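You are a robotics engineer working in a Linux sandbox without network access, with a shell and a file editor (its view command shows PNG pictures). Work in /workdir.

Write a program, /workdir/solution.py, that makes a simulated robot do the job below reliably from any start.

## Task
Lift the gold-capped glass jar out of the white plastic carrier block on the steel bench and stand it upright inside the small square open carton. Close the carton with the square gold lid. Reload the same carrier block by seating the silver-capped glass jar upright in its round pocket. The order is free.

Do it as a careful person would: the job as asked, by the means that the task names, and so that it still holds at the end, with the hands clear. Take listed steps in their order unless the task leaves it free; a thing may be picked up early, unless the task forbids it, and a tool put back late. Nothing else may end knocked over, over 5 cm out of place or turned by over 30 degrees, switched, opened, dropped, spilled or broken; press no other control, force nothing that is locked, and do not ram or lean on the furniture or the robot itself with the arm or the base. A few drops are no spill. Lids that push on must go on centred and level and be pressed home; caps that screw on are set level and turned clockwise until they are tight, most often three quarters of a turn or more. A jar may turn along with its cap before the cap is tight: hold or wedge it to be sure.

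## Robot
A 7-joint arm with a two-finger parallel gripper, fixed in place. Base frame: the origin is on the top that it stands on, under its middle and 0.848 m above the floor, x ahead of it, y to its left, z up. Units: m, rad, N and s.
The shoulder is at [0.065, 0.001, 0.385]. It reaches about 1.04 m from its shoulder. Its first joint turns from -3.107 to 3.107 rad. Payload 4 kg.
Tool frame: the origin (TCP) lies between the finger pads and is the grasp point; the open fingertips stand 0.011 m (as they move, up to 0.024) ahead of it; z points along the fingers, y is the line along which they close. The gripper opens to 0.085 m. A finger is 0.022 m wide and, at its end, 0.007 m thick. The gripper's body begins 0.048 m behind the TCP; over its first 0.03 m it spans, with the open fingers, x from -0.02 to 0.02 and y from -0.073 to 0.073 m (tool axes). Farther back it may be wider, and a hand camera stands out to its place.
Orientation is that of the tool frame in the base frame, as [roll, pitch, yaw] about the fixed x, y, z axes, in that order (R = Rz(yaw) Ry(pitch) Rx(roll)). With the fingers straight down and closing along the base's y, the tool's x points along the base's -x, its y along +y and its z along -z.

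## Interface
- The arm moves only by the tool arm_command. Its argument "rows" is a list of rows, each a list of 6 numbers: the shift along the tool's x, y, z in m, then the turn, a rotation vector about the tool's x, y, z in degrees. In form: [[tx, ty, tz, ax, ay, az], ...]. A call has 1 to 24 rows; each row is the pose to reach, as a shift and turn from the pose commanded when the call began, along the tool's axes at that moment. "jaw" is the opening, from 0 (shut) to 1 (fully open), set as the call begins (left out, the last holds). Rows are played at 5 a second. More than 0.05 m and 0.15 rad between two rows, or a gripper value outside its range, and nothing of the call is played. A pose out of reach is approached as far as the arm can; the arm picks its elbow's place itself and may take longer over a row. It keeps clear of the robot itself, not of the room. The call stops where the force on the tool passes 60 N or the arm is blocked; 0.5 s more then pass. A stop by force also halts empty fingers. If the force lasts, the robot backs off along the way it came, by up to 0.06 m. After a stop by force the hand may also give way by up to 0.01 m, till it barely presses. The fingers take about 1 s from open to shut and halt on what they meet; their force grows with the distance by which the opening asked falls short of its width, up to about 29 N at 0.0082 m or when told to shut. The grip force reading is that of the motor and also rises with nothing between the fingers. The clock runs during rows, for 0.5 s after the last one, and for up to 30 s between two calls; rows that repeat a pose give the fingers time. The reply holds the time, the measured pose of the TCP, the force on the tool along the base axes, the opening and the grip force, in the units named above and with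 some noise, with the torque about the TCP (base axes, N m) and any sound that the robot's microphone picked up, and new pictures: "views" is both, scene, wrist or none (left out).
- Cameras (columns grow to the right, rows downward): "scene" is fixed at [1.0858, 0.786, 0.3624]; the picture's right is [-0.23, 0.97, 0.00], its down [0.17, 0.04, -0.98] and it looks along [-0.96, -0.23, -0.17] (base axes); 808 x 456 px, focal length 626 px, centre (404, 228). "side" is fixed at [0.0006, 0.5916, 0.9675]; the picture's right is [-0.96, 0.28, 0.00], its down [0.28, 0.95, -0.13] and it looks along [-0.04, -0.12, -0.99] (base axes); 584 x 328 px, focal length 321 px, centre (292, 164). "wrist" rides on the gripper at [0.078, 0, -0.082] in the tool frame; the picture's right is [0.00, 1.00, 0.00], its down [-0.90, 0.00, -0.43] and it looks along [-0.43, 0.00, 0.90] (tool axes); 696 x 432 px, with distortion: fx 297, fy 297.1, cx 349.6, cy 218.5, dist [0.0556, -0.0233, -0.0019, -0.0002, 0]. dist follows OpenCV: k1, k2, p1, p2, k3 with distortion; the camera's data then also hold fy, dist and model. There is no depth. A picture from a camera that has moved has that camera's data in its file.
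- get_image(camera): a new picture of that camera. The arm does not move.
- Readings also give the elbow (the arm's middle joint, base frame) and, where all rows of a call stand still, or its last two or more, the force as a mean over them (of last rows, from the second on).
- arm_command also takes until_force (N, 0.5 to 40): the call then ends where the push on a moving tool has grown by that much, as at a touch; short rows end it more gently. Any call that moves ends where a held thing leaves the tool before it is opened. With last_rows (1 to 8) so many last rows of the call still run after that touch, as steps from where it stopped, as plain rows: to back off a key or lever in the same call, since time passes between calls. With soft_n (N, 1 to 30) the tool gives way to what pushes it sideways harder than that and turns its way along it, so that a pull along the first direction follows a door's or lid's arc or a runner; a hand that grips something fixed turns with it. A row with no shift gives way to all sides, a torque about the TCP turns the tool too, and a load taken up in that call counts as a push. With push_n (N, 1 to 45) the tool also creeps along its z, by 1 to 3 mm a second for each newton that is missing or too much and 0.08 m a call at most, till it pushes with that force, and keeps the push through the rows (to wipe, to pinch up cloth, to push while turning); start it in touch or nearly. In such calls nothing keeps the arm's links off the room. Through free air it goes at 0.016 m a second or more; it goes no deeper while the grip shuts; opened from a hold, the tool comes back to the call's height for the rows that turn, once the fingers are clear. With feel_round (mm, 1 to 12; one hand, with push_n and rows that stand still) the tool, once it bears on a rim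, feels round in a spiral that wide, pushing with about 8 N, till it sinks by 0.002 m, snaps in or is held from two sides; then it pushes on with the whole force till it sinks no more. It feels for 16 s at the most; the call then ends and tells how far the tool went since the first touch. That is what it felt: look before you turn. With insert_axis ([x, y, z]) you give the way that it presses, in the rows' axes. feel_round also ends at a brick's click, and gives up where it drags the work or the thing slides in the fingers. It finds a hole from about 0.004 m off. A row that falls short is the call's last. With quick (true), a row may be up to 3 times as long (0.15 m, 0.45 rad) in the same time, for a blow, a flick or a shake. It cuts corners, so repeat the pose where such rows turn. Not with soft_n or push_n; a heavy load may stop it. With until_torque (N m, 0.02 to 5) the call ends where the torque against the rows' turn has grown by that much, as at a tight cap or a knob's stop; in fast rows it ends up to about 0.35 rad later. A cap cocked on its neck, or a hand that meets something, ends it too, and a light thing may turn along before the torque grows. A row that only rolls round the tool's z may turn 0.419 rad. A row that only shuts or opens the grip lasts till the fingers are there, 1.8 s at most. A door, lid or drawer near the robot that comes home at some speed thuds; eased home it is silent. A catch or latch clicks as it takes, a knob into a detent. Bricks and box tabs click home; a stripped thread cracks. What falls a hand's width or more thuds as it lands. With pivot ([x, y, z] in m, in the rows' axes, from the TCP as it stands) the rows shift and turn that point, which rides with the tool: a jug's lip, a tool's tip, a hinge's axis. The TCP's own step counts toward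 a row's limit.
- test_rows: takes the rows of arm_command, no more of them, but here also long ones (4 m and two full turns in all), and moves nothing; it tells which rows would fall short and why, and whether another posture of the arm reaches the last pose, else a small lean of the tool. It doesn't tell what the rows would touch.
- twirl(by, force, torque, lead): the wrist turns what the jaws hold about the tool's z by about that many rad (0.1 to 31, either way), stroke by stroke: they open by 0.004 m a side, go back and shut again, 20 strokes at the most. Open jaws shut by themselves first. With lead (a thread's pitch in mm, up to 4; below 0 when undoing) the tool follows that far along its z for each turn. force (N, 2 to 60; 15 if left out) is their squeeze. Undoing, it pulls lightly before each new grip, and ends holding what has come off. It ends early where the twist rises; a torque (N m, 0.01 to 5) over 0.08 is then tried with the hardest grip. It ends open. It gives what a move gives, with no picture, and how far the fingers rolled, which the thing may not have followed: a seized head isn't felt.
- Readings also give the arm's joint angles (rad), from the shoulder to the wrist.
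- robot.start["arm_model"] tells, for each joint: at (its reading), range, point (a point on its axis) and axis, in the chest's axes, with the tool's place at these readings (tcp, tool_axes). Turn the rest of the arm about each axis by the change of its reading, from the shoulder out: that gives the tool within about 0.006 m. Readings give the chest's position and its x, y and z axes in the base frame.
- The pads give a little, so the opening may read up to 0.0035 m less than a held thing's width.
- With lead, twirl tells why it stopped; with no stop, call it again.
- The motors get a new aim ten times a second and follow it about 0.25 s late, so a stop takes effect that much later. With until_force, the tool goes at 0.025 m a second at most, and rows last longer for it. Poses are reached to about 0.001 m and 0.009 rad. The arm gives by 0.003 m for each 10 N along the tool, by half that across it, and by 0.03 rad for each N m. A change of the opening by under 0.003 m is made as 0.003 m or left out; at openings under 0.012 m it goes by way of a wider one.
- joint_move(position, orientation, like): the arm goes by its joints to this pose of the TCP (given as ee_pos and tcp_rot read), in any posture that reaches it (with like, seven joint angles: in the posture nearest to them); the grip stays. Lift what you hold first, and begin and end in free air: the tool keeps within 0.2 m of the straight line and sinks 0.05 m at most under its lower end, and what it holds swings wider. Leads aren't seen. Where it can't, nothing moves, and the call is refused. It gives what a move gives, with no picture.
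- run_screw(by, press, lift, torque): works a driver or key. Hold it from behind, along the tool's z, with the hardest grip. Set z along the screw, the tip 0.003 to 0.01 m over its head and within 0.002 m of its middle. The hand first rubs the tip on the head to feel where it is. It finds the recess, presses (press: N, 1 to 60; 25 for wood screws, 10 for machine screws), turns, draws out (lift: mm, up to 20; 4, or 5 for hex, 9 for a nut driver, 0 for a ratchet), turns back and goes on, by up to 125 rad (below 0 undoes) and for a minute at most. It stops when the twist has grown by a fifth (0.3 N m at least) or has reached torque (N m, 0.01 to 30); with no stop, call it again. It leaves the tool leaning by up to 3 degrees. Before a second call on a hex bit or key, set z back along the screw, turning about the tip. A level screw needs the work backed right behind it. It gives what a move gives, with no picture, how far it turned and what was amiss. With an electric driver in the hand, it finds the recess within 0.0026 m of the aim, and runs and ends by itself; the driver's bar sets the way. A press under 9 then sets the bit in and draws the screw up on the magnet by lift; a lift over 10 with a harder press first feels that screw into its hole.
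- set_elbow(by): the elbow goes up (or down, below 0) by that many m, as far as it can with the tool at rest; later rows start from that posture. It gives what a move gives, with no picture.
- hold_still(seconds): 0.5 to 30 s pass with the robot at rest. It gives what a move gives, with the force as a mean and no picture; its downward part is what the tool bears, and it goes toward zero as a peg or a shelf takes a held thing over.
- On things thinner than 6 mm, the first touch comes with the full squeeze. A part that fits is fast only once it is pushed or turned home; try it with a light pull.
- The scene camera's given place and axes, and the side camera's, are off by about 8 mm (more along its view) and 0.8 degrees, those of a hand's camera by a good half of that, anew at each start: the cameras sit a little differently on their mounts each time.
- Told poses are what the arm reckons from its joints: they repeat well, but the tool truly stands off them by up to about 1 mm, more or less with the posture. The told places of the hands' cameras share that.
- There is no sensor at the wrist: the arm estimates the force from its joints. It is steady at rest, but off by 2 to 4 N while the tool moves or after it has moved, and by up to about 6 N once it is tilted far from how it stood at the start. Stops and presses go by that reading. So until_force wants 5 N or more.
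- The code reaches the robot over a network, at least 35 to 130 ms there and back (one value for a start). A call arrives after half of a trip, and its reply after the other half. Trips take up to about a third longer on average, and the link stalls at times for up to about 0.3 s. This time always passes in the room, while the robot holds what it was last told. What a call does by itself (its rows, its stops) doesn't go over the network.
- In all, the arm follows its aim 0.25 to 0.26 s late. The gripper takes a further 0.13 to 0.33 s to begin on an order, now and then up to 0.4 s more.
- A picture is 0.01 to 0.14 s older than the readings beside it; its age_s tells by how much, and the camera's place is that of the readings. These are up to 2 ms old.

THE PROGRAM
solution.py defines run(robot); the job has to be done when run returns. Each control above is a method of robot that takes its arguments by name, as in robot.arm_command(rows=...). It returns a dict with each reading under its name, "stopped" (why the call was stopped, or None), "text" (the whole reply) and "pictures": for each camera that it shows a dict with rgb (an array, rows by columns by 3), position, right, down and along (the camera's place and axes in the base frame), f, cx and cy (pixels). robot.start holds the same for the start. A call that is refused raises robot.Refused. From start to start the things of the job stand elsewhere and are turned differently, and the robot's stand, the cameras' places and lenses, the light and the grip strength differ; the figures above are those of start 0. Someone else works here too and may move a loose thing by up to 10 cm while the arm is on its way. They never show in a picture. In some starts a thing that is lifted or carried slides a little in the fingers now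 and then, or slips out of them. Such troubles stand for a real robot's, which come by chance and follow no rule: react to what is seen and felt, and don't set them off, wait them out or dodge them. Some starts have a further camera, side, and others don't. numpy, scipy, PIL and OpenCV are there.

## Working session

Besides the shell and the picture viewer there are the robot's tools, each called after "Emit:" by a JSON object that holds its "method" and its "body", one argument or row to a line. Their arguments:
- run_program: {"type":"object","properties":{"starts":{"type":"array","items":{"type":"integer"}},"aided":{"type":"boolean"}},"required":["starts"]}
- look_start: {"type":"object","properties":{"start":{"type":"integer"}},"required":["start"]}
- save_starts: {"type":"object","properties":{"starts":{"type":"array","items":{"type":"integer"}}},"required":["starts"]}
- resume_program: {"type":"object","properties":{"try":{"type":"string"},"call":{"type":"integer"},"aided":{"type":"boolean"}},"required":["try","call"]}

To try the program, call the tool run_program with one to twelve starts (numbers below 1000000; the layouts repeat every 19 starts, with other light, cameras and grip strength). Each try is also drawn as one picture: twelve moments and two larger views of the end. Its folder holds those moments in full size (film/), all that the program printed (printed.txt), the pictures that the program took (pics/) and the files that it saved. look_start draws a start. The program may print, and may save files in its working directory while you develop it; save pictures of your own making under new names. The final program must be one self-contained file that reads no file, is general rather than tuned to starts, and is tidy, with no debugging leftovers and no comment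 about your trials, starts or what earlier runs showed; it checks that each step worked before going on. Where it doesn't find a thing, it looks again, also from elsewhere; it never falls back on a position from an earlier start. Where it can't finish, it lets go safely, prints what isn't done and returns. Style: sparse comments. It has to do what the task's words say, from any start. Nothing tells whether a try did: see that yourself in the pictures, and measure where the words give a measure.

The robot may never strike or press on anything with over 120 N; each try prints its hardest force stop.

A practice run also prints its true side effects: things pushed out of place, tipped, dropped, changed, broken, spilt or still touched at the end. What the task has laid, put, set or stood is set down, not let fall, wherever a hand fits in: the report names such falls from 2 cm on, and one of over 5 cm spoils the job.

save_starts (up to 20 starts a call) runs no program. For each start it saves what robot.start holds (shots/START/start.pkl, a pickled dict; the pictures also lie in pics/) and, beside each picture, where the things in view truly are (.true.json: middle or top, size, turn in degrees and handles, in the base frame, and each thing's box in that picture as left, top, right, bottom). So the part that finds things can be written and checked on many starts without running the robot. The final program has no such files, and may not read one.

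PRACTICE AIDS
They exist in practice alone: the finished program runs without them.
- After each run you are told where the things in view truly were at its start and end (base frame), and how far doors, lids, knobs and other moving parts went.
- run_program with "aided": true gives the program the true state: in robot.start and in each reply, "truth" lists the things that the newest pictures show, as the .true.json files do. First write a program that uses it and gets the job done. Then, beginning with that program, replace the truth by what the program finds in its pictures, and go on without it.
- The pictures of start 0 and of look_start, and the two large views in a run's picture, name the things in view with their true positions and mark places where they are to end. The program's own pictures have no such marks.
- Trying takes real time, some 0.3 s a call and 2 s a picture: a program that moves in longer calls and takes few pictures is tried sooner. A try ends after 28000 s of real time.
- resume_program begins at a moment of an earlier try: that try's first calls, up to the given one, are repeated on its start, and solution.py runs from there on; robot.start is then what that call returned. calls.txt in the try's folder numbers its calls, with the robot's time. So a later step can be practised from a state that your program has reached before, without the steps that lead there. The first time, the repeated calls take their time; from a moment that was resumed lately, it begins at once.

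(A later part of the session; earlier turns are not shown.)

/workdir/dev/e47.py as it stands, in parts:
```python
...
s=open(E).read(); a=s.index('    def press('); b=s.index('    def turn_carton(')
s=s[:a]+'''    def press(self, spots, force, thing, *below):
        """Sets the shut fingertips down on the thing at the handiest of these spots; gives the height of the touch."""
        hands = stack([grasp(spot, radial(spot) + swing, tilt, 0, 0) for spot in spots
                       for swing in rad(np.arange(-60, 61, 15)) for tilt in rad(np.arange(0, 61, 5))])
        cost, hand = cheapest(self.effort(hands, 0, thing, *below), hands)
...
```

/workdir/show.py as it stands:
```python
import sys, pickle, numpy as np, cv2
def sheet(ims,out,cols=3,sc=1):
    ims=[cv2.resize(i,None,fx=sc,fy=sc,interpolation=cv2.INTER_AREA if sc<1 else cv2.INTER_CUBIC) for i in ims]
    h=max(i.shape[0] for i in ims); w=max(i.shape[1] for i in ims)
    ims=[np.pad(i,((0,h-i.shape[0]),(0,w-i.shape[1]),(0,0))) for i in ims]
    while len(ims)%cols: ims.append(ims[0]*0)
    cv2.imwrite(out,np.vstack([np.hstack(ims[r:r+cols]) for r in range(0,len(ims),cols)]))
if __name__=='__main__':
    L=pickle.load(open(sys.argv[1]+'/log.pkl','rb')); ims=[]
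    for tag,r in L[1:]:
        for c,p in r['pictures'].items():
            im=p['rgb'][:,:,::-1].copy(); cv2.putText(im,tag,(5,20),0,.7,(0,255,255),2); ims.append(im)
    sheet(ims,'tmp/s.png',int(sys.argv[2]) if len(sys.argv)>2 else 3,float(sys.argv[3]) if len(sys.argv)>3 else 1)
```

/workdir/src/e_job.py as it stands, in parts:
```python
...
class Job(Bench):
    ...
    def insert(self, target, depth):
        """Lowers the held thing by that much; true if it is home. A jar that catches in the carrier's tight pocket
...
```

View /workdir/runs/066_start6003/film.png

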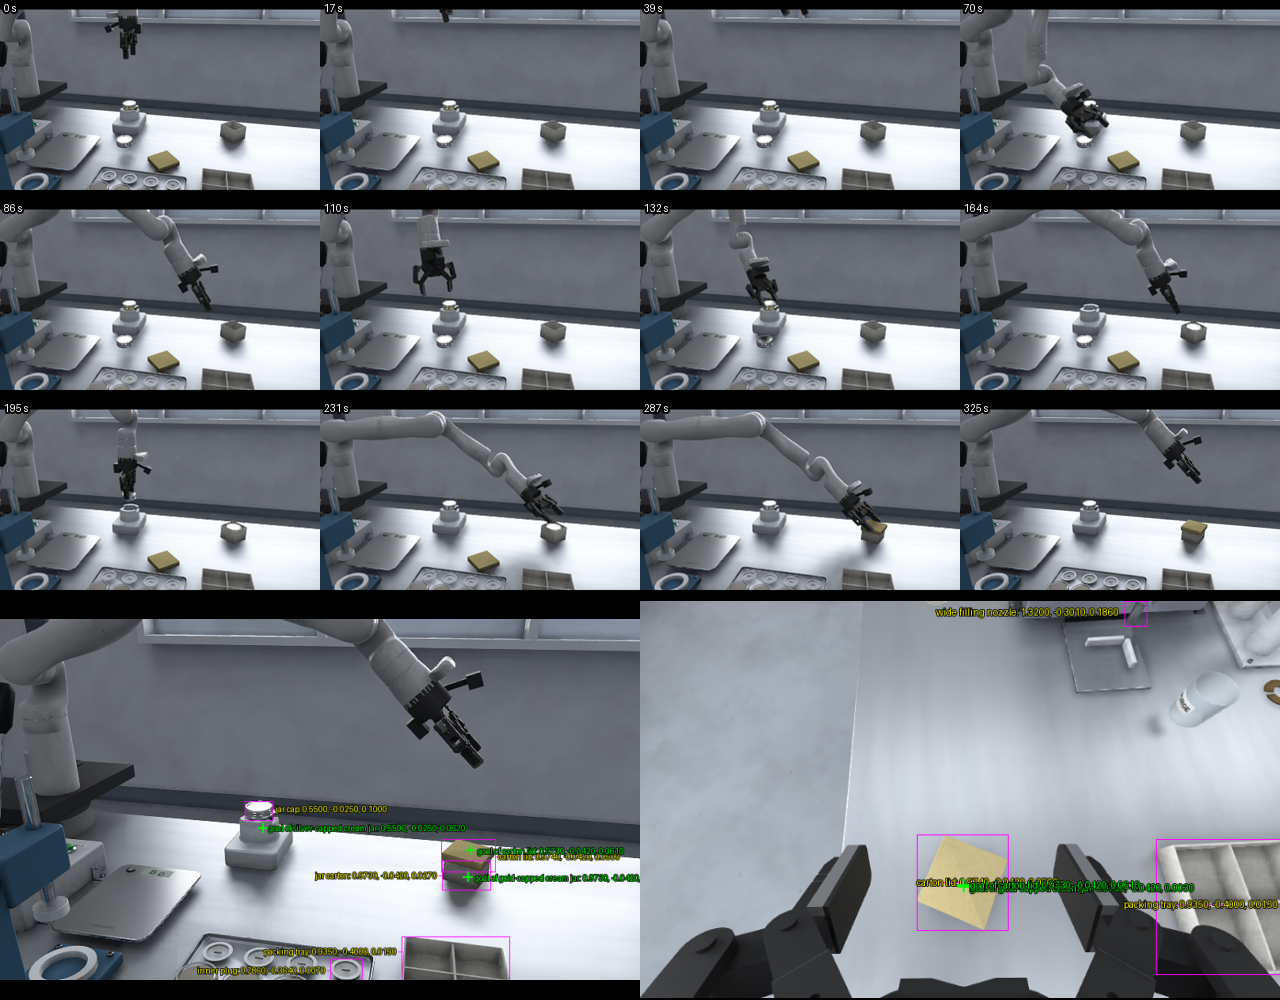

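```bash
cd /workdir && for d in runs/066_*; do echo $d $(wc -c < $d/printed.txt) $(grep -ciE "left the tool|thud" $d/calls.txt); done; head -5 runs/066_start6003/calls.txt | cut -c1-220; ls runs/066_start6003
```

```text
runs/066_start6000 0 0
runs/066_start6001 0 0
runs/066_start6002 0 0
runs/066_start6003 0 0
runs/066_start6004 0 0
runs/066_start6005 0 0
1 2.8 s arm_command
2 4.7 s joint_move
3 6.4 s joint_move
4 8.1 s joint_move
5 9.8 s joint_move
calls.txt
film
film.png
pics
printed.txt
solution.py
```

Emit:
{"method": "run_program", "body": {
  "starts": [6006,6007,6008,6009,6010,6011,6012]
}}

```text
start 6006: the program ran to its end; ended at 762 s after 457 calls; force stops 0; side effects: none; picture: runs/067_start6006/film.png
truly, at the start (base frame, m): gift box top [0.044, 0.722, 0.003], turned -170.0 degrees; carton lid middle [0.185, 0.755, 0.008], turned 39.0 degrees; jar carton middle [0.044, 0.722, 0.027], turned -170.0 degrees; silver-capped cream jar middle [0.21, 0.54, 0.021], turned -90.0 degrees; puck top [0.025, 0.5, 0.062], turned -90.0 degrees; press lever middle [0.455, 0.322, 0.302], turned to -0.0 degrees (shut 0.0, open 90.0); press ram middle [0.46, 0.36, 0.185], slid to -0.0 (shut 0.0, open 0.056); capper button middle [0.29, 0.185, 0.068], slid to -0.0 (shut 0.0, open 0.003); outfeed start button middle [0.205, 0.18, 0.068], slid to -0.0 (shut 0.0, open 0.003); check scale middle [0.265, 0.345, 0.009], turned -90.0 degrees; counter reset button middle [0.29, 0.125, 0.068], slid to -0.0 (shut 0.0, open 0.003); check scale tare button middle [0.179, 0.29, 0.019], slid to -0.0 (shut 0.0, open 0.002); outfeed stop button middle [0.205, 0.12, 0.068], slid to -0.0 (shut 0.0, open 0.003); jar cap middle [0.21, 0.54, 0.038],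 turned -90.0 degrees; outfeed speed dial middle [0.315, 0.055, 0.072], turned to 60.0 degrees (shut 0.0, open 120.0); inner plug middle [0.364, 0.543, 0.007], turned -90.0 degrees
truly, at the end (base frame, m): gift box top [0.044, 0.722, 0.003], turned -170.0 degrees; carton lid middle [0.044, 0.723, 0.05], turned 10.0 degrees; jar carton middle [0.044, 0.722, 0.027], turned -170.0 degrees; silver-capped cream jar middle [0.025, 0.502, 0.083], turned -82.0 degrees; puck top [0.025, 0.501, 0.062], turned -90.0 degrees; jar cap middle [0.044, 0.722, 0.042], turned -99.0 degrees; jar cap middle [0.025, 0.502, 0.1], turned -82.0 degrees; jar puck middle [0.025, 0.501, 0.044], turned -90.0 degrees; inner plug middle [0.364, 0.736, 0.007], turned -90.0 degrees; inner plug middle [0.364, 0.672, 0.007], turned -90.0 degrees; packing drawer middle [0.052, 0.52, -0.11], slid to 0.0 (shut 0.0, open 0.34); inner plug middle [0.364, 0.607, 0.007], turned -90.0 degrees; inner plug middle [0.364, 0.543, 0.007], turned -90.0 degrees; closure tray middle [0.4, 0.64, 0.006], turned -90.0 degrees
truly, parts that move: press lever turns from 0 (shut) to 90 (open) degrees: -0 at the start, -0 to -0 on the way, -0 at the end; press ram slides from 0 (shut) to 56 (open) mm: -0 at the start, -0 to -0 on the way, -0 at the end; capper button slides from 0 (shut) to 3 (open) mm: -0 at the start, -0 to -0 on the way, -0 at the end; outfeed start button slides from 0 (shut) to 3 (open) mm: -0 at the start, -0 to -0 on the way, -0 at the end; counter reset button slides from 0 (shut) to 3 (open) mm: -0 at the start, -0 to -0 on the way, -0 at the end; check scale tare button slides from 0 (shut) to 2 (open) mm: -0 at the start, -0 to -0 on the way, -0 at the end; outfeed stop button slides from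 0 (shut) to 3 (open) mm: -0 at the start, -0 to -0 on the way, -0 at the end; outfeed speed dial turns from 0 (shut) to 120 (open) degrees: 60 at the start, 60 to 60 on the way, 60 at the end

start 6007: the program ran to its end; ended at 271 s after 179 calls; force stops 0; side effects: none; picture: runs/067_start6007/film.png
truly, at the start (base frame, m): gold-capped cream jar middle [0.025, 0.5, 0.083], turned -90.0 degrees; gift box top [-0.016, 0.704, 0.003], turned -128.0 degrees; carton lid middle [0.152, 0.848, 0.008], turned 9.0 degrees; jar carton middle [-0.016, 0.704, 0.027], turned -128.0 degrees; silver-capped cream jar middle [0.21, 0.54, 0.021], turned -90.0 degrees; puck top [0.025, 0.5, 0.062], turned -90.0 degrees; jar cap middle [0.025, 0.5, 0.1], turned -90.0 degrees; jar puck middle [0.025, 0.5, 0.044], turned -90.0 degrees; jar cap middle [0.21, 0.54, 0.038], turned -90.0 degrees
truly, at the end (base frame, m): gift box top [-0.016, 0.703, 0.003], turned -127.0 degrees; carton lid middle [-0.016, 0.703, 0.05], turned -37.0 degrees; jar carton middle [-0.016, 0.703, 0.027], turned -127.0 degrees; silver-capped cream jar middle [0.025, 0.5, 0.083], turned -70.0 degrees; puck top [0.025, 0.5, 0.062], turned -90.0 degrees; jar cap middle [-0.017, 0.702, 0.042], turned -87.0 degrees; jar cap middle [0.025, 0.5, 0.1], turned -70.0 degrees; jar puck middle [0.025, 0.5, 0.044], turned -90.0 degrees
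truly, parts that move: press lever turns from 0 (shut) to 90 (open) degrees: -0 at the start, -0 to -0 on the way, -0 at the end; press ram slides from 0 (shut) to 56 (open) mm: -0 at the start, -0 to -0 on the way, -0 at the end; outfeed start button slides from 0 (shut) to 3 (open) mm: -0 at the start, -0 to -0 on the way, -0 at the end; capper button slides from 0 (shut) to 3 (open) mm: -0 at the start, -0 to -0 on the way, -0 at the end; outfeed stop button slides from 0 (shut) to 3 (open) mm: -0 at the start, -0 to -0 on the way, -0 at the end; check scale tare button slides from 0 (shut) to 2 (open) mm: -0 at the start, -0 to -0 on the way, -0 at the end; counter reset button slides from 0 (shut) to 3 (open) mm: -0 at the start, -0 to -0 on the way, -0 at the end

start 6008: the program ran to its end; ended at 277 s after 178 calls; force stops 0; side effects: none; picture: runs/067_start6008/film.png
truly, at the start (base frame, m): gold-capped cream jar middle [0.55, -0.025, 0.083], turned 180.0 degrees; gift box top [0.833, 0.026, 0.003], turned 46.0 degrees; carton lid middle [0.969, -0.142, 0.008], turned 80.0 degrees; jar carton middle [0.833, 0.026, 0.027], turned 46.0 degrees; silver-capped cream jar middle [0.59, -0.21, 0.021], turned 180.0 degrees; puck top [0.55, -0.025, 0.062], turned 180.0 degrees; jar cap middle [0.55, -0.025, 0.1], turned 180.0 degrees; jar puck middle [0.55, -0.025, 0.044], turned 180.0 degrees; check scale tare button middle [0.34, -0.179, 0.019], slid to -0.0 (shut 0.0, open 0.002); outfeed start button middle [0.23, -0.205, 0.068], slid to -0.0 (shut 0.0, open 0.003); jar cap middle [0.59, -0.21, 0.038], turned 180.0 degrees
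truly, at the end (base frame, m): gift box top [0.779, 0.053, 0.003], turned 49.0 degrees; carton lid middle [0.78, 0.054, 0.05], turned 139.0 degrees; jar carton middle [0.779, 0.053, 0.027], turned 49.0 degrees; silver-capped cream jar middle [0.55, -0.025, 0.083], turned -160.0 degrees; puck top [0.55, -0.025, 0.062], turned 180.0 degrees; jar cap middle [0.777, 0.053, 0.042], turned -172.0 degrees; jar cap middle [0.55, -0.025, 0.1], turned -160.0 degrees; jar puck middle [0.55, -0.025, 0.044], turned 180.0 degrees; packing drawer middle [0.57, -0.053, -0.11], slid to 0.0 (shut 0.0, open 0.34)
truly, parts that move: check scale tare button slides from 0 (shut) to 2 (open) mm: -0 at the start, -0 to -0 on the way, -0 at the end; outfeed start button slides from 0 (shut) to 3 (open) mm: -0 at the start, -0 to -0 on the way, -0 at the end; press lever turns from 0 (shut) to 90 (open) degrees: -0 at the start, -0 to -0 on the way, -0 at the end; seals drawer slides from 0 (shut) to 340 (open) mm: 0 at the start, 0 to 0 on the way, 0 at the end; packing drawer slides from 0 (shut) to 340 (open) mm: 0 at the start, 0 to 0 on the way, 0 at the end; capper button slides from 0 (shut) to 3 (open) mm: -0 at the start, -0 to -0 on the way, -0 at the end; outfeed stop button slides from 0 (shut) to 3 (open) mm: -0 at the start, -0 to -0 on the way, -0 at the end; press ram slides from 0 (shut) to 56 (open) mm: -0 at the start, -0 to -0 on the way, -0 at the end

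start 6009: the program ran to its end; ended at 273 s after 175 calls; force stops 0; side effects: none; picture: runs/067_start6009/film.png
truly, at the start (base frame, m): gold-capped cream jar middle [0.025, 0.5, 0.083], turned -90.0 degrees; gift box top [-0.018, 0.762, 0.003], turned 155.0 degrees; carton lid middle [0.209, 0.721, 0.008], turned -112.0 degrees; jar carton middle [-0.018, 0.762, 0.027], turned 155.0 degrees; silver-capped cream jar middle [0.21, 0.54, 0.021], turned -90.0 degrees; puck top [0.025, 0.5, 0.062], turned -90.0 degrees; jar cap middle [0.025, 0.5, 0.1], turned -90.0 degrees; jar cap middle [0.21, 0.54, 0.038], turned -90.0 degrees; jar puck middle [0.025, 0.5, 0.044], turned -90.0 degrees; press lever middle [0.455, 0.322, 0.302], turned to -0.0 degrees (shut 0.0, open 90.0); check scale tare button middle [0.179, 0.29, 0.019], slid to -0.0 (shut 0.0, open 0.002); check scale middle [0.265, 0.345, 0.009], turned -90.0 degrees; press ram middle [0.46, 0.36, 0.185], slid to -0.0 (shut 0.0, open 0.056); outfeed start button middle [0.205, 0.18, 0.068], slid to -0.0 (shut 0.0, open 0.003); capper button middle [0.29, 0.185, 0.068], slid to -0.0 (shut 0.0, open 0.003); inner plug middle [0.364, 0.543, 0.007], turned -90.0 degrees
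truly, at the end (base frame, m): gift box top [-0.017, 0.763, 0.003], turned 155.0 degrees; carton lid middle [-0.018, 0.763, 0.05], turned -115.0 degrees; jar carton middle [-0.017, 0.763, 0.027], turned 155.0 degrees; silver-capped cream jar middle [0.025, 0.5, 0.083], turned -70.0 degrees; puck top [0.025, 0.5, 0.062], turned -90.0 degrees; jar cap middle [-0.016, 0.762, 0.042], turned -85.0 degrees; jar cap middle [0.025, 0.5, 0.1], turned -70.0 degrees; jar puck middle [0.025, 0.5, 0.044], turned -90.0 degrees; packing drawer middle [0.052, 0.52, -0.11], slid to 0.0 (shut 0.0, open 0.34)
truly, parts that move: press lever turns from 0 (shut) to 90 (open) degrees: -0 at the start, -0 to -0 on the way, -0 at the end; check scale tare button slides from 0 (shut) to 2 (open) mm: -0 at the start, -0 to -0 on the way, -0 at the end; press ram slides from 0 (shut) to 56 (open) mm: -0 at the start, -0 to -0 on the way, -0 at the end; outfeed start button slides from 0 (shut) to 3 (open) mm: -0 at the start, -0 to -0 on the way, -0 at the end; capper button slides from 0 (shut) to 3 (open) mm: -0 at the start, -0 to -0 on the way, -0 at the end; packing drawer slides from 0 (shut) to 340 (open) mm: 0 at the start, 0 to 0 on the way, 0 at the end; outfeed stop button slides from 0 (shut) to 3 (open) mm: -0 at the start, -0 to -0 on the way, -0 at the end; counter reset button slides from 0 (shut) to 3 (open) mm: -0 at the start, -0 to -0 on the way, -0 at the end

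start 6010: the program ran to its end; ended at 275 s after 183 calls; force stops 0; side effects: none; picture: runs/067_start6010/film.png
truly, at the start (base frame, m): gold-capped cream jar middle [0.025, 0.5, 0.083], turned -90.0 degrees; gift box top [0.07, 0.79, 0.003], turned -176.0 degrees; carton lid middle [0.23, 0.881, 0.008], turned -133.0 degrees; jar carton middle [0.07, 0.79, 0.027], turned -176.0 degrees; silver-capped cream jar middle [0.21, 0.54, 0.021], turned -90.0 degrees; puck top [0.025, 0.5, 0.062], turned -90.0 degrees; jar cap middle [0.025, 0.5, 0.1], turned -90.0 degrees; jar cap middle [0.21, 0.54, 0.038], turned -90.0 degrees; press lever middle [0.455, 0.322, 0.302], turned to -0.0 degrees (shut 0.0, open 90.0); jar puck middle [0.025, 0.5, 0.044], turned -90.0 degrees; check scale tare button middle [0.179, 0.29, 0.019], slid to -0.0 (shut 0.0, open 0.002); press ram middle [0.46, 0.36, 0.185], slid to -0.0 (shut 0.0, open 0.056); check scale middle [0.265, 0.345, 0.009], turned -90.0 degrees; outfeed start button middle [0.205, 0.18, 0.068], slid to -0.0 (shut 0.0, open 0.003); capper button middle [0.29, 0.185, 0.068], slid to -0.0 (shut 0.0, open 0.003); inner plug middle [0.364, 0.543, 0.007], turned -90.0 degrees
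truly, at the end (base frame, m): gift box top [0.046, 0.722, 0.003], turned -175.0 degrees; carton lid middle [0.045, 0.721, 0.05], turned -86.0 degrees; jar carton middle [0.046, 0.722, 0.027], turned -175.0 degrees; silver-capped cream jar middle [0.025, 0.5, 0.083], turned -70.0 degrees; puck top [0.025, 0.5, 0.062], turned -90.0 degrees; jar cap middle [0.046, 0.721, 0.042], turned -85.0 degrees; jar cap middle [0.025, 0.5, 0.1], turned -70.0 degrees; jar puck middle [0.025, 0.5, 0.044], turned -90.0 degrees; inner plug middle [0.364, 0.736, 0.007], turned -90.0 degrees; inner plug middle [0.364, 0.672, 0.007], turned -90.0 degrees; packing drawer middle [0.052, 0.52, -0.11], slid to 0.0 (shut 0.0, open 0.34); inner plug middle [0.364, 0.607, 0.007], turned -90.0 degrees; inner plug middle [0.364, 0.543, 0.007], turned -90.0 degrees; closure tray middle [0.4, 0.64, 0.006], turned -90.0 degrees
truly, parts that move: press lever turns from 0 (shut) to 90 (open) degrees: -0 at the start, -0 to -0 on the way, -0 at the end; check scale tare button slides from 0 (shut) to 2 (open) mm: -0 at the start, -0 to -0 on the way, -0 at the end; press ram slides from 0 (shut) to 56 (open) mm: -0 at the start, -0 to -0 on the way, -0 at the end; outfeed start button slides from 0 (shut) to 3 (open) mm: -0 at the start, -0 to -0 on the way, -0 at the end; capper button slides from 0 (shut) to 3 (open) mm: -0 at the start, -0 to -0 on the way, -0 at the end; packing drawer slides from 0 (shut) to 340 (open) mm: 0 at the start, 0 to 0 on the way, 0 at the end; seals drawer slides from 0 (shut) to 340 (open) mm: 0 at the start, 0 to 0 on the way, 0 at the end; outfeed stop button slides from 0 (shut) to 3 (open) mm: -0 at the start, -0 to -0 on the way, -0 at the end

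start 6011: the program ran to its end; ended at 271 s after 173 calls; force stops 0; side effects: none; picture: runs/067_start6011/film.png
truly, at the start (base frame, m): gift box top [0.041, 0.582, 0.003], turned -74.0 degrees; carton lid middle [0.147, 0.715, 0.008], turned 57.0 degrees; jar carton middle [0.041, 0.582, 0.027], turned -74.0 degrees; silver-capped cream jar middle [0.21, 0.49, 0.021], turned -90.0 degrees; puck top [0.025, 0.45, 0.062], turned -90.0 degrees; jar cap middle [0.025, 0.45, 0.1], turned -90.0 degrees; jar puck middle [0.025, 0.45, 0.044], turned -90.0 degrees
truly, at the end (base frame, m): gift box top [0.041, 0.583, 0.003], turned -74.0 degrees; carton lid middle [0.04, 0.583, 0.05], turned 106.0 degrees; jar carton middle [0.041, 0.583, 0.027], turned -74.0 degrees; silver-capped cream jar middle [0.026, 0.45, 0.083], turned -70.0 degrees; puck top [0.026, 0.45, 0.062], turned -90.0 degrees; jar cap middle [0.026, 0.45, 0.1], turned -70.0 degrees; jar cap middle [0.039, 0.583, 0.042], turned -83.0 degrees; jar puck middle [0.026, 0.45, 0.044], turned -90.0 degrees; packing drawer middle [0.052, 0.47, -0.11], slid to 0.0 (shut 0.0, open 0.34); inner plug middle [0.364, 0.557, 0.007], turned -90.0 degrees; inner plug middle [0.364, 0.622, 0.007], turned -90.0 degrees; inner plug middle [0.364, 0.493, 0.007], turned -90.0 degrees; inner plug middle [0.364, 0.686, 0.007], turned -90.0 degrees; check scale tare button middle [0.179, 0.24, 0.019], slid to -0.0 (shut 0.0, open 0.002); check scale middle [0.265, 0.295, 0.009], turned -90.0 degrees; closure tray middle [0.4, 0.59, 0.006], turned -90.0 degrees
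truly, parts that move: press lever turns from 0 (shut) to 90 (open) degrees: -0 at the start, -0 to -0 on the way, -0 at the end; packing drawer slides from 0 (shut) to 340 (open) mm: 0 at the start, 0 to 0 on the way, 0 at the end; check scale tare button slides from 0 (shut) to 2 (open) mm: -0 at the start, -0 to -0 on the way, -0 at the end; outfeed start button slides from 0 (shut) to 3 (open) mm: -0 at the start, -0 to -0 on the way, -0 at the end; capper button slides from 0 (shut) to 3 (open) mm: -0 at the start, -0 to -0 on the way, -0 at the end; outfeed stop button slides from 0 (shut) to 3 (open) mm: -0 at the start, -0 to -0 on the way, -0 at the end; press ram slides from 0 (shut) to 56 (open) mm: -0 at the start, -0 to -0 on the way, -0 at the end; counter reset button slides from 0 (shut) to 3 (open) mm: -0 at the start, -0 to -0 on the way, -0 at the end

start 6012: the program ran to its end; ended at 313 s after 205 calls; force stops 0; side effects: none; picture: runs/067_start6012/film.png
truly, at the start (base frame, m): gift box top [0.04, 0.872, 0.003], turned 63.0 degrees; carton lid middle [0.19, 0.883, 0.008], turned 22.0 degrees; jar carton middle [0.04, 0.872, 0.027], turned 63.0 degrees; silver-capped cream jar middle [0.21, 0.59, 0.021], turned -90.0 degrees; puck top [0.025, 0.55, 0.062], turned -90.0 degrees; press lever middle [0.455, 0.372, 0.302], turned to -0.0 degrees (shut 0.0, open 90.0); press ram middle [0.46, 0.41, 0.185], slid to -0.0 (shut 0.0, open 0.056); jar cap middle [0.025, 0.55, 0.1], turned -90.0 degrees; check scale tare button middle [0.179, 0.34, 0.019], slid to -0.0 (shut 0.0, open 0.002); check scale middle [0.265, 0.395, 0.009], turned -90.0 degrees; jar cap middle [0.21, 0.59, 0.038], turned -90.0 degrees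; outfeed start button middle [0.205, 0.23, 0.068], slid to -0.0 (shut 0.0, open 0.003); capper button middle [0.29, 0.235, 0.068], slid to -0.0 (shut 0.0, open 0.003); jar puck middle [0.025, 0.55, 0.044], turned -90.0 degrees; outfeed stop button middle [0.205, 0.17, 0.068], slid to -0.0 (shut 0.0, open 0.003); counter reset button middle [0.29, 0.175, 0.068], slid to -0.0 (shut 0.0, open 0.003)
truly, at the end (base frame, m): gift box top [0.04, 0.873, 0.003], turned 63.0 degrees; carton lid middle [0.04, 0.874, 0.05], turned -27.0 degrees; jar carton middle [0.04, 0.873, 0.027], turned 63.0 degrees; puck top [0.023, 0.547, 0.062], turned -90.0 degrees; jar cap middle [0.039, 0.875, 0.042], turned -87.0 degrees; jar cap middle [0.022, 0.547, 0.1], turned -82.0 degrees; jar puck middle [0.023, 0.547, 0.044], turned -90.0 degrees; inner plug middle [0.364, 0.786, 0.007], turned -90.0 degrees; inner plug middle [0.364, 0.722, 0.007], turned -90.0 degrees; packing tray middle [0.4, 0.935, 0.015], turned 0.0 degrees
truly, parts that move: press lever turns from 0 (shut) to 90 (open) degrees: -0 at the start, -0 to -0 on the way, -0 at the end; press ram slides from 0 (shut) to 56 (open) mm: -0 at the start, -0 to -0 on the way, -0 at the end; check scale tare button slides from 0 (shut) to 2 (open) mm: -0 at the start, -0 to -0 on the way, -0 at the end; outfeed start button slides from 0 (shut) to 3 (open) mm: -0 at the start, -0 to -0 on the way, -0 at the end; capper button slides from 0 (shut) to 3 (open) mm: -0 at the start, -0 to -0 on the way, -0 at the end; outfeed stop button slides from 0 (shut) to 3 (open) mm: -0 at the start, -0 to -0 on the way, -0 at the end; counter reset button slides from 0 (shut) to 3 (open) mm: -0 at the start, -0 to -0 on the way, -0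 at the end; packing drawer slides from 0 (shut) to 340 (open) mm: 0 at the start, 0 to 0 on the way, 0 at the end
```

View /workdir/runs/067_start6006/film.png

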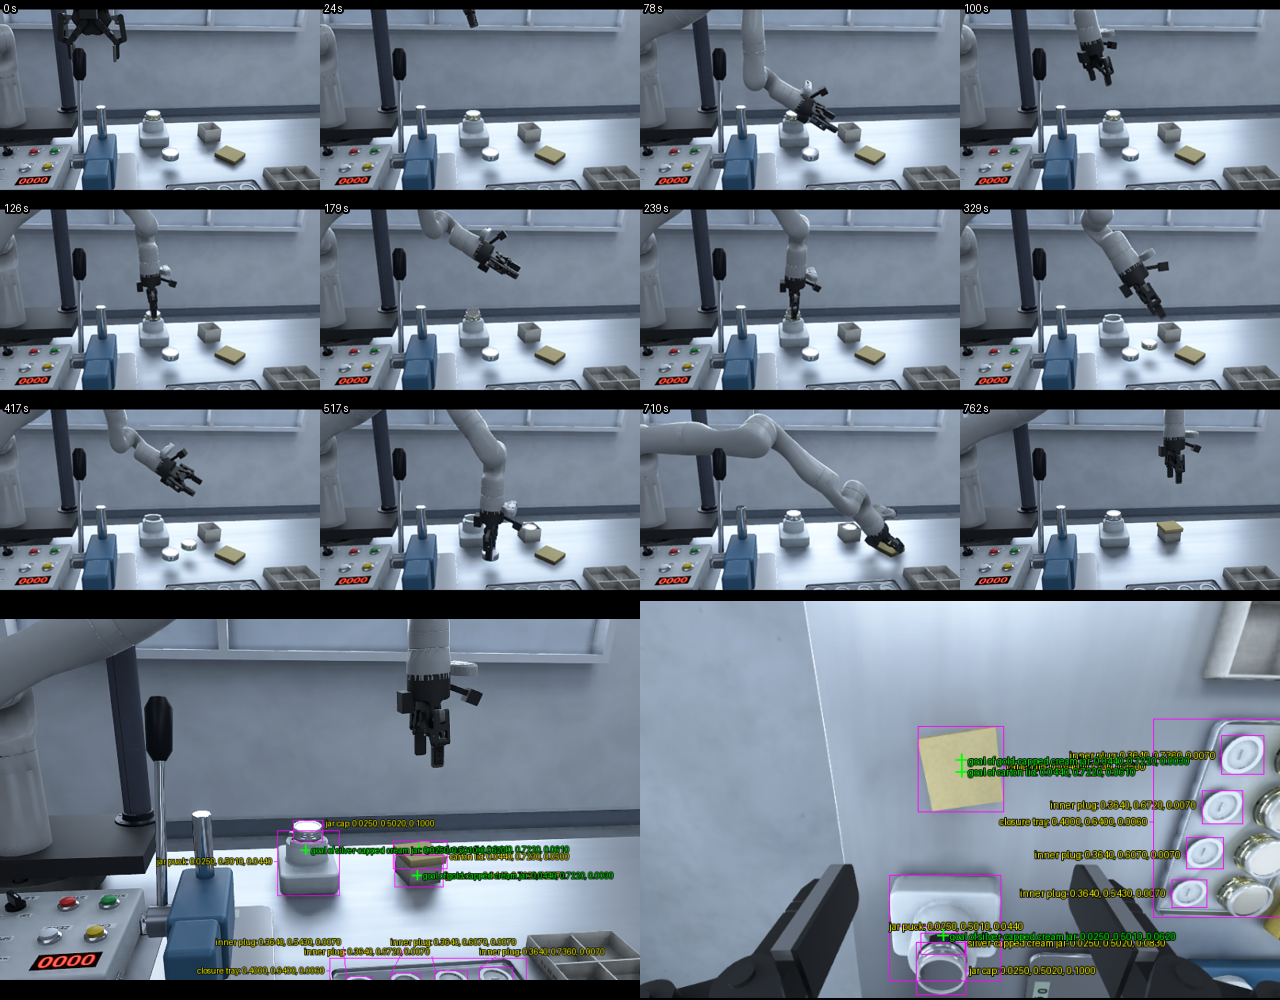

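View /workdir/runs/067_start6010/film.png

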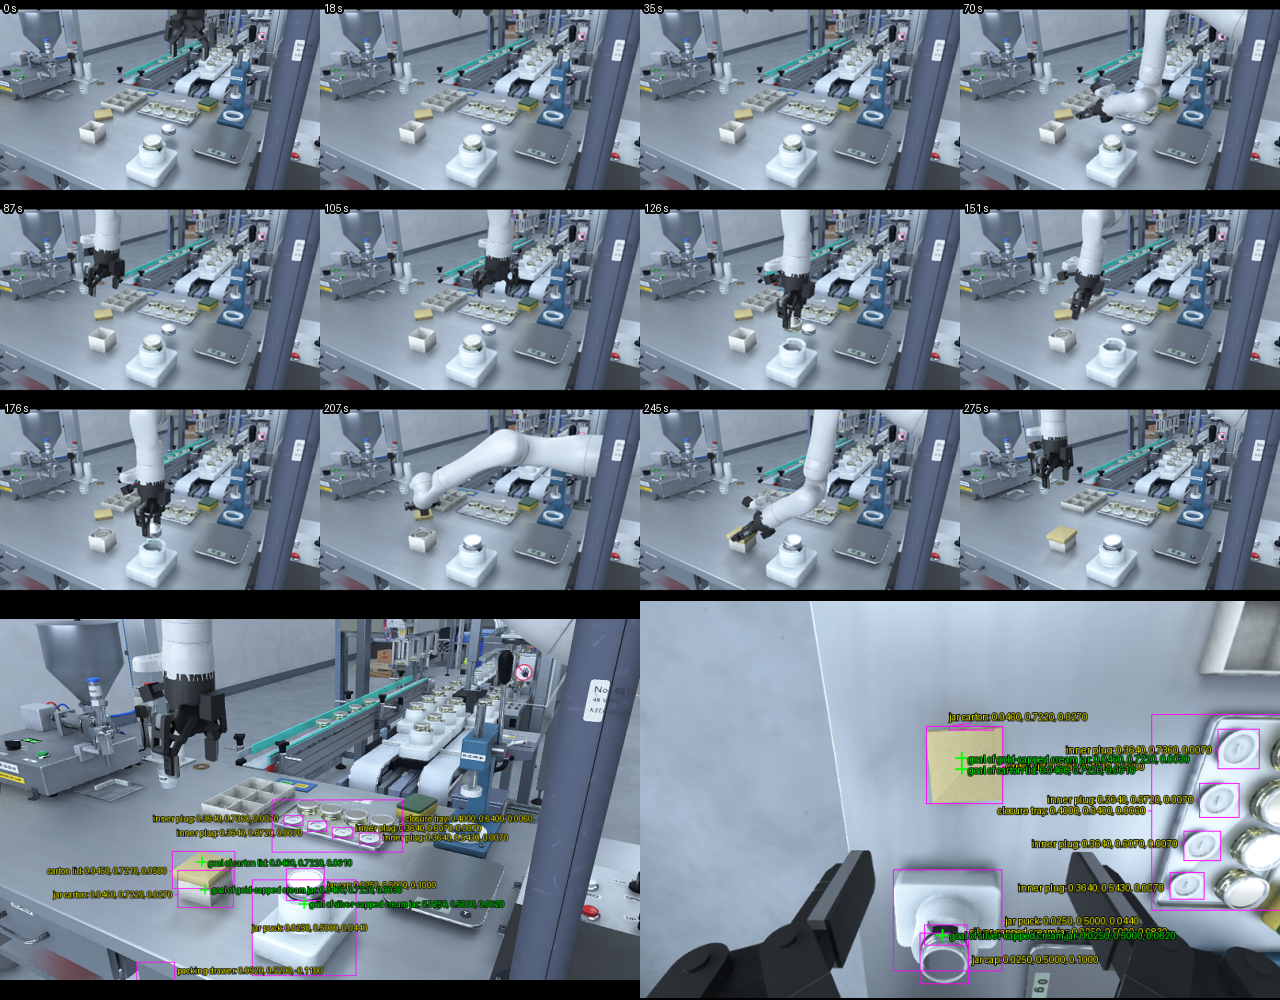

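```bash
cd /workdir && for d in runs/067_*; do echo $d $(wc -c < $d/printed.txt) $(ls $d/pics/*.png | wc -l); done; cat dev/pic.py; ls runs/067_start6006/pics | head -8
```

```text
runs/067_start6006 0 77
runs/067_start6007 0 35
runs/067_start6008 0 35
runs/067_start6009 0 35
runs/067_start6010 0 35
runs/067_start6011 0 35
runs/067_start6012 0 38
# pic.py RUN cols scale idx...   (idx as in log.txt; 'all' = every picture)
import sys,pickle,cv2; sys.path.insert(0,'/workdir')
from show import sheet
st,C=pickle.load(open(f'/workdir/runs/{sys.argv[1]}/calls.pkl','rb')); ims=[]
idx=range(1,len(C)+1) if sys.argv[4]=='all' else [j for a in sys.argv[4:] for j in (range(int(a.split('-')[0]),min(len(C),int(a.split('-')[-1]))+1))]
for i in idx:
    for c,p in (C[i-1][2].get('pictures') or {}).items():
        im=p['rgb'][:,:,::-1].copy(); cv2.putText(im,str(i),(5,28),0,1,(0,255,255),2); ims.append(im)
sheet(ims,'/workdir/tmp/s.png',int(sys.argv[2]),float(sys.argv[3]))
000_scene.json
000_scene.png
000_side.json
000_side.png
000_wrist.json
000_wrist.png
015_wrist.json
015_wrist.png
```

```bash
cd /workdir && cat > dev/pics2.py <<'E'
import sys,glob,cv2; sys.path.insert(0,'/workdir')
from show import sheet
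a,b=map(int,sys.argv[4].split('-')); ims=[]
for f in sorted(glob.glob(f'/workdir/runs/{sys.argv[1]}/pics/*_wrist.png')):
    i=int(f.split('/')[-1].split('_')[0])
    if a<=i<=b:
        im=cv2.imread(f); cv2.putText(im,str(i),(5,50),0,2,(0,0,255),4); ims.append(im)
print(len(ims)); sheet(ims,'/workdir/tmp/s.png',int(sys.argv[2]),float(sys.argv[3]))
E
python3 dev/pics2.py 067_start6006 8 0.29 60-460
```

```text
62
```

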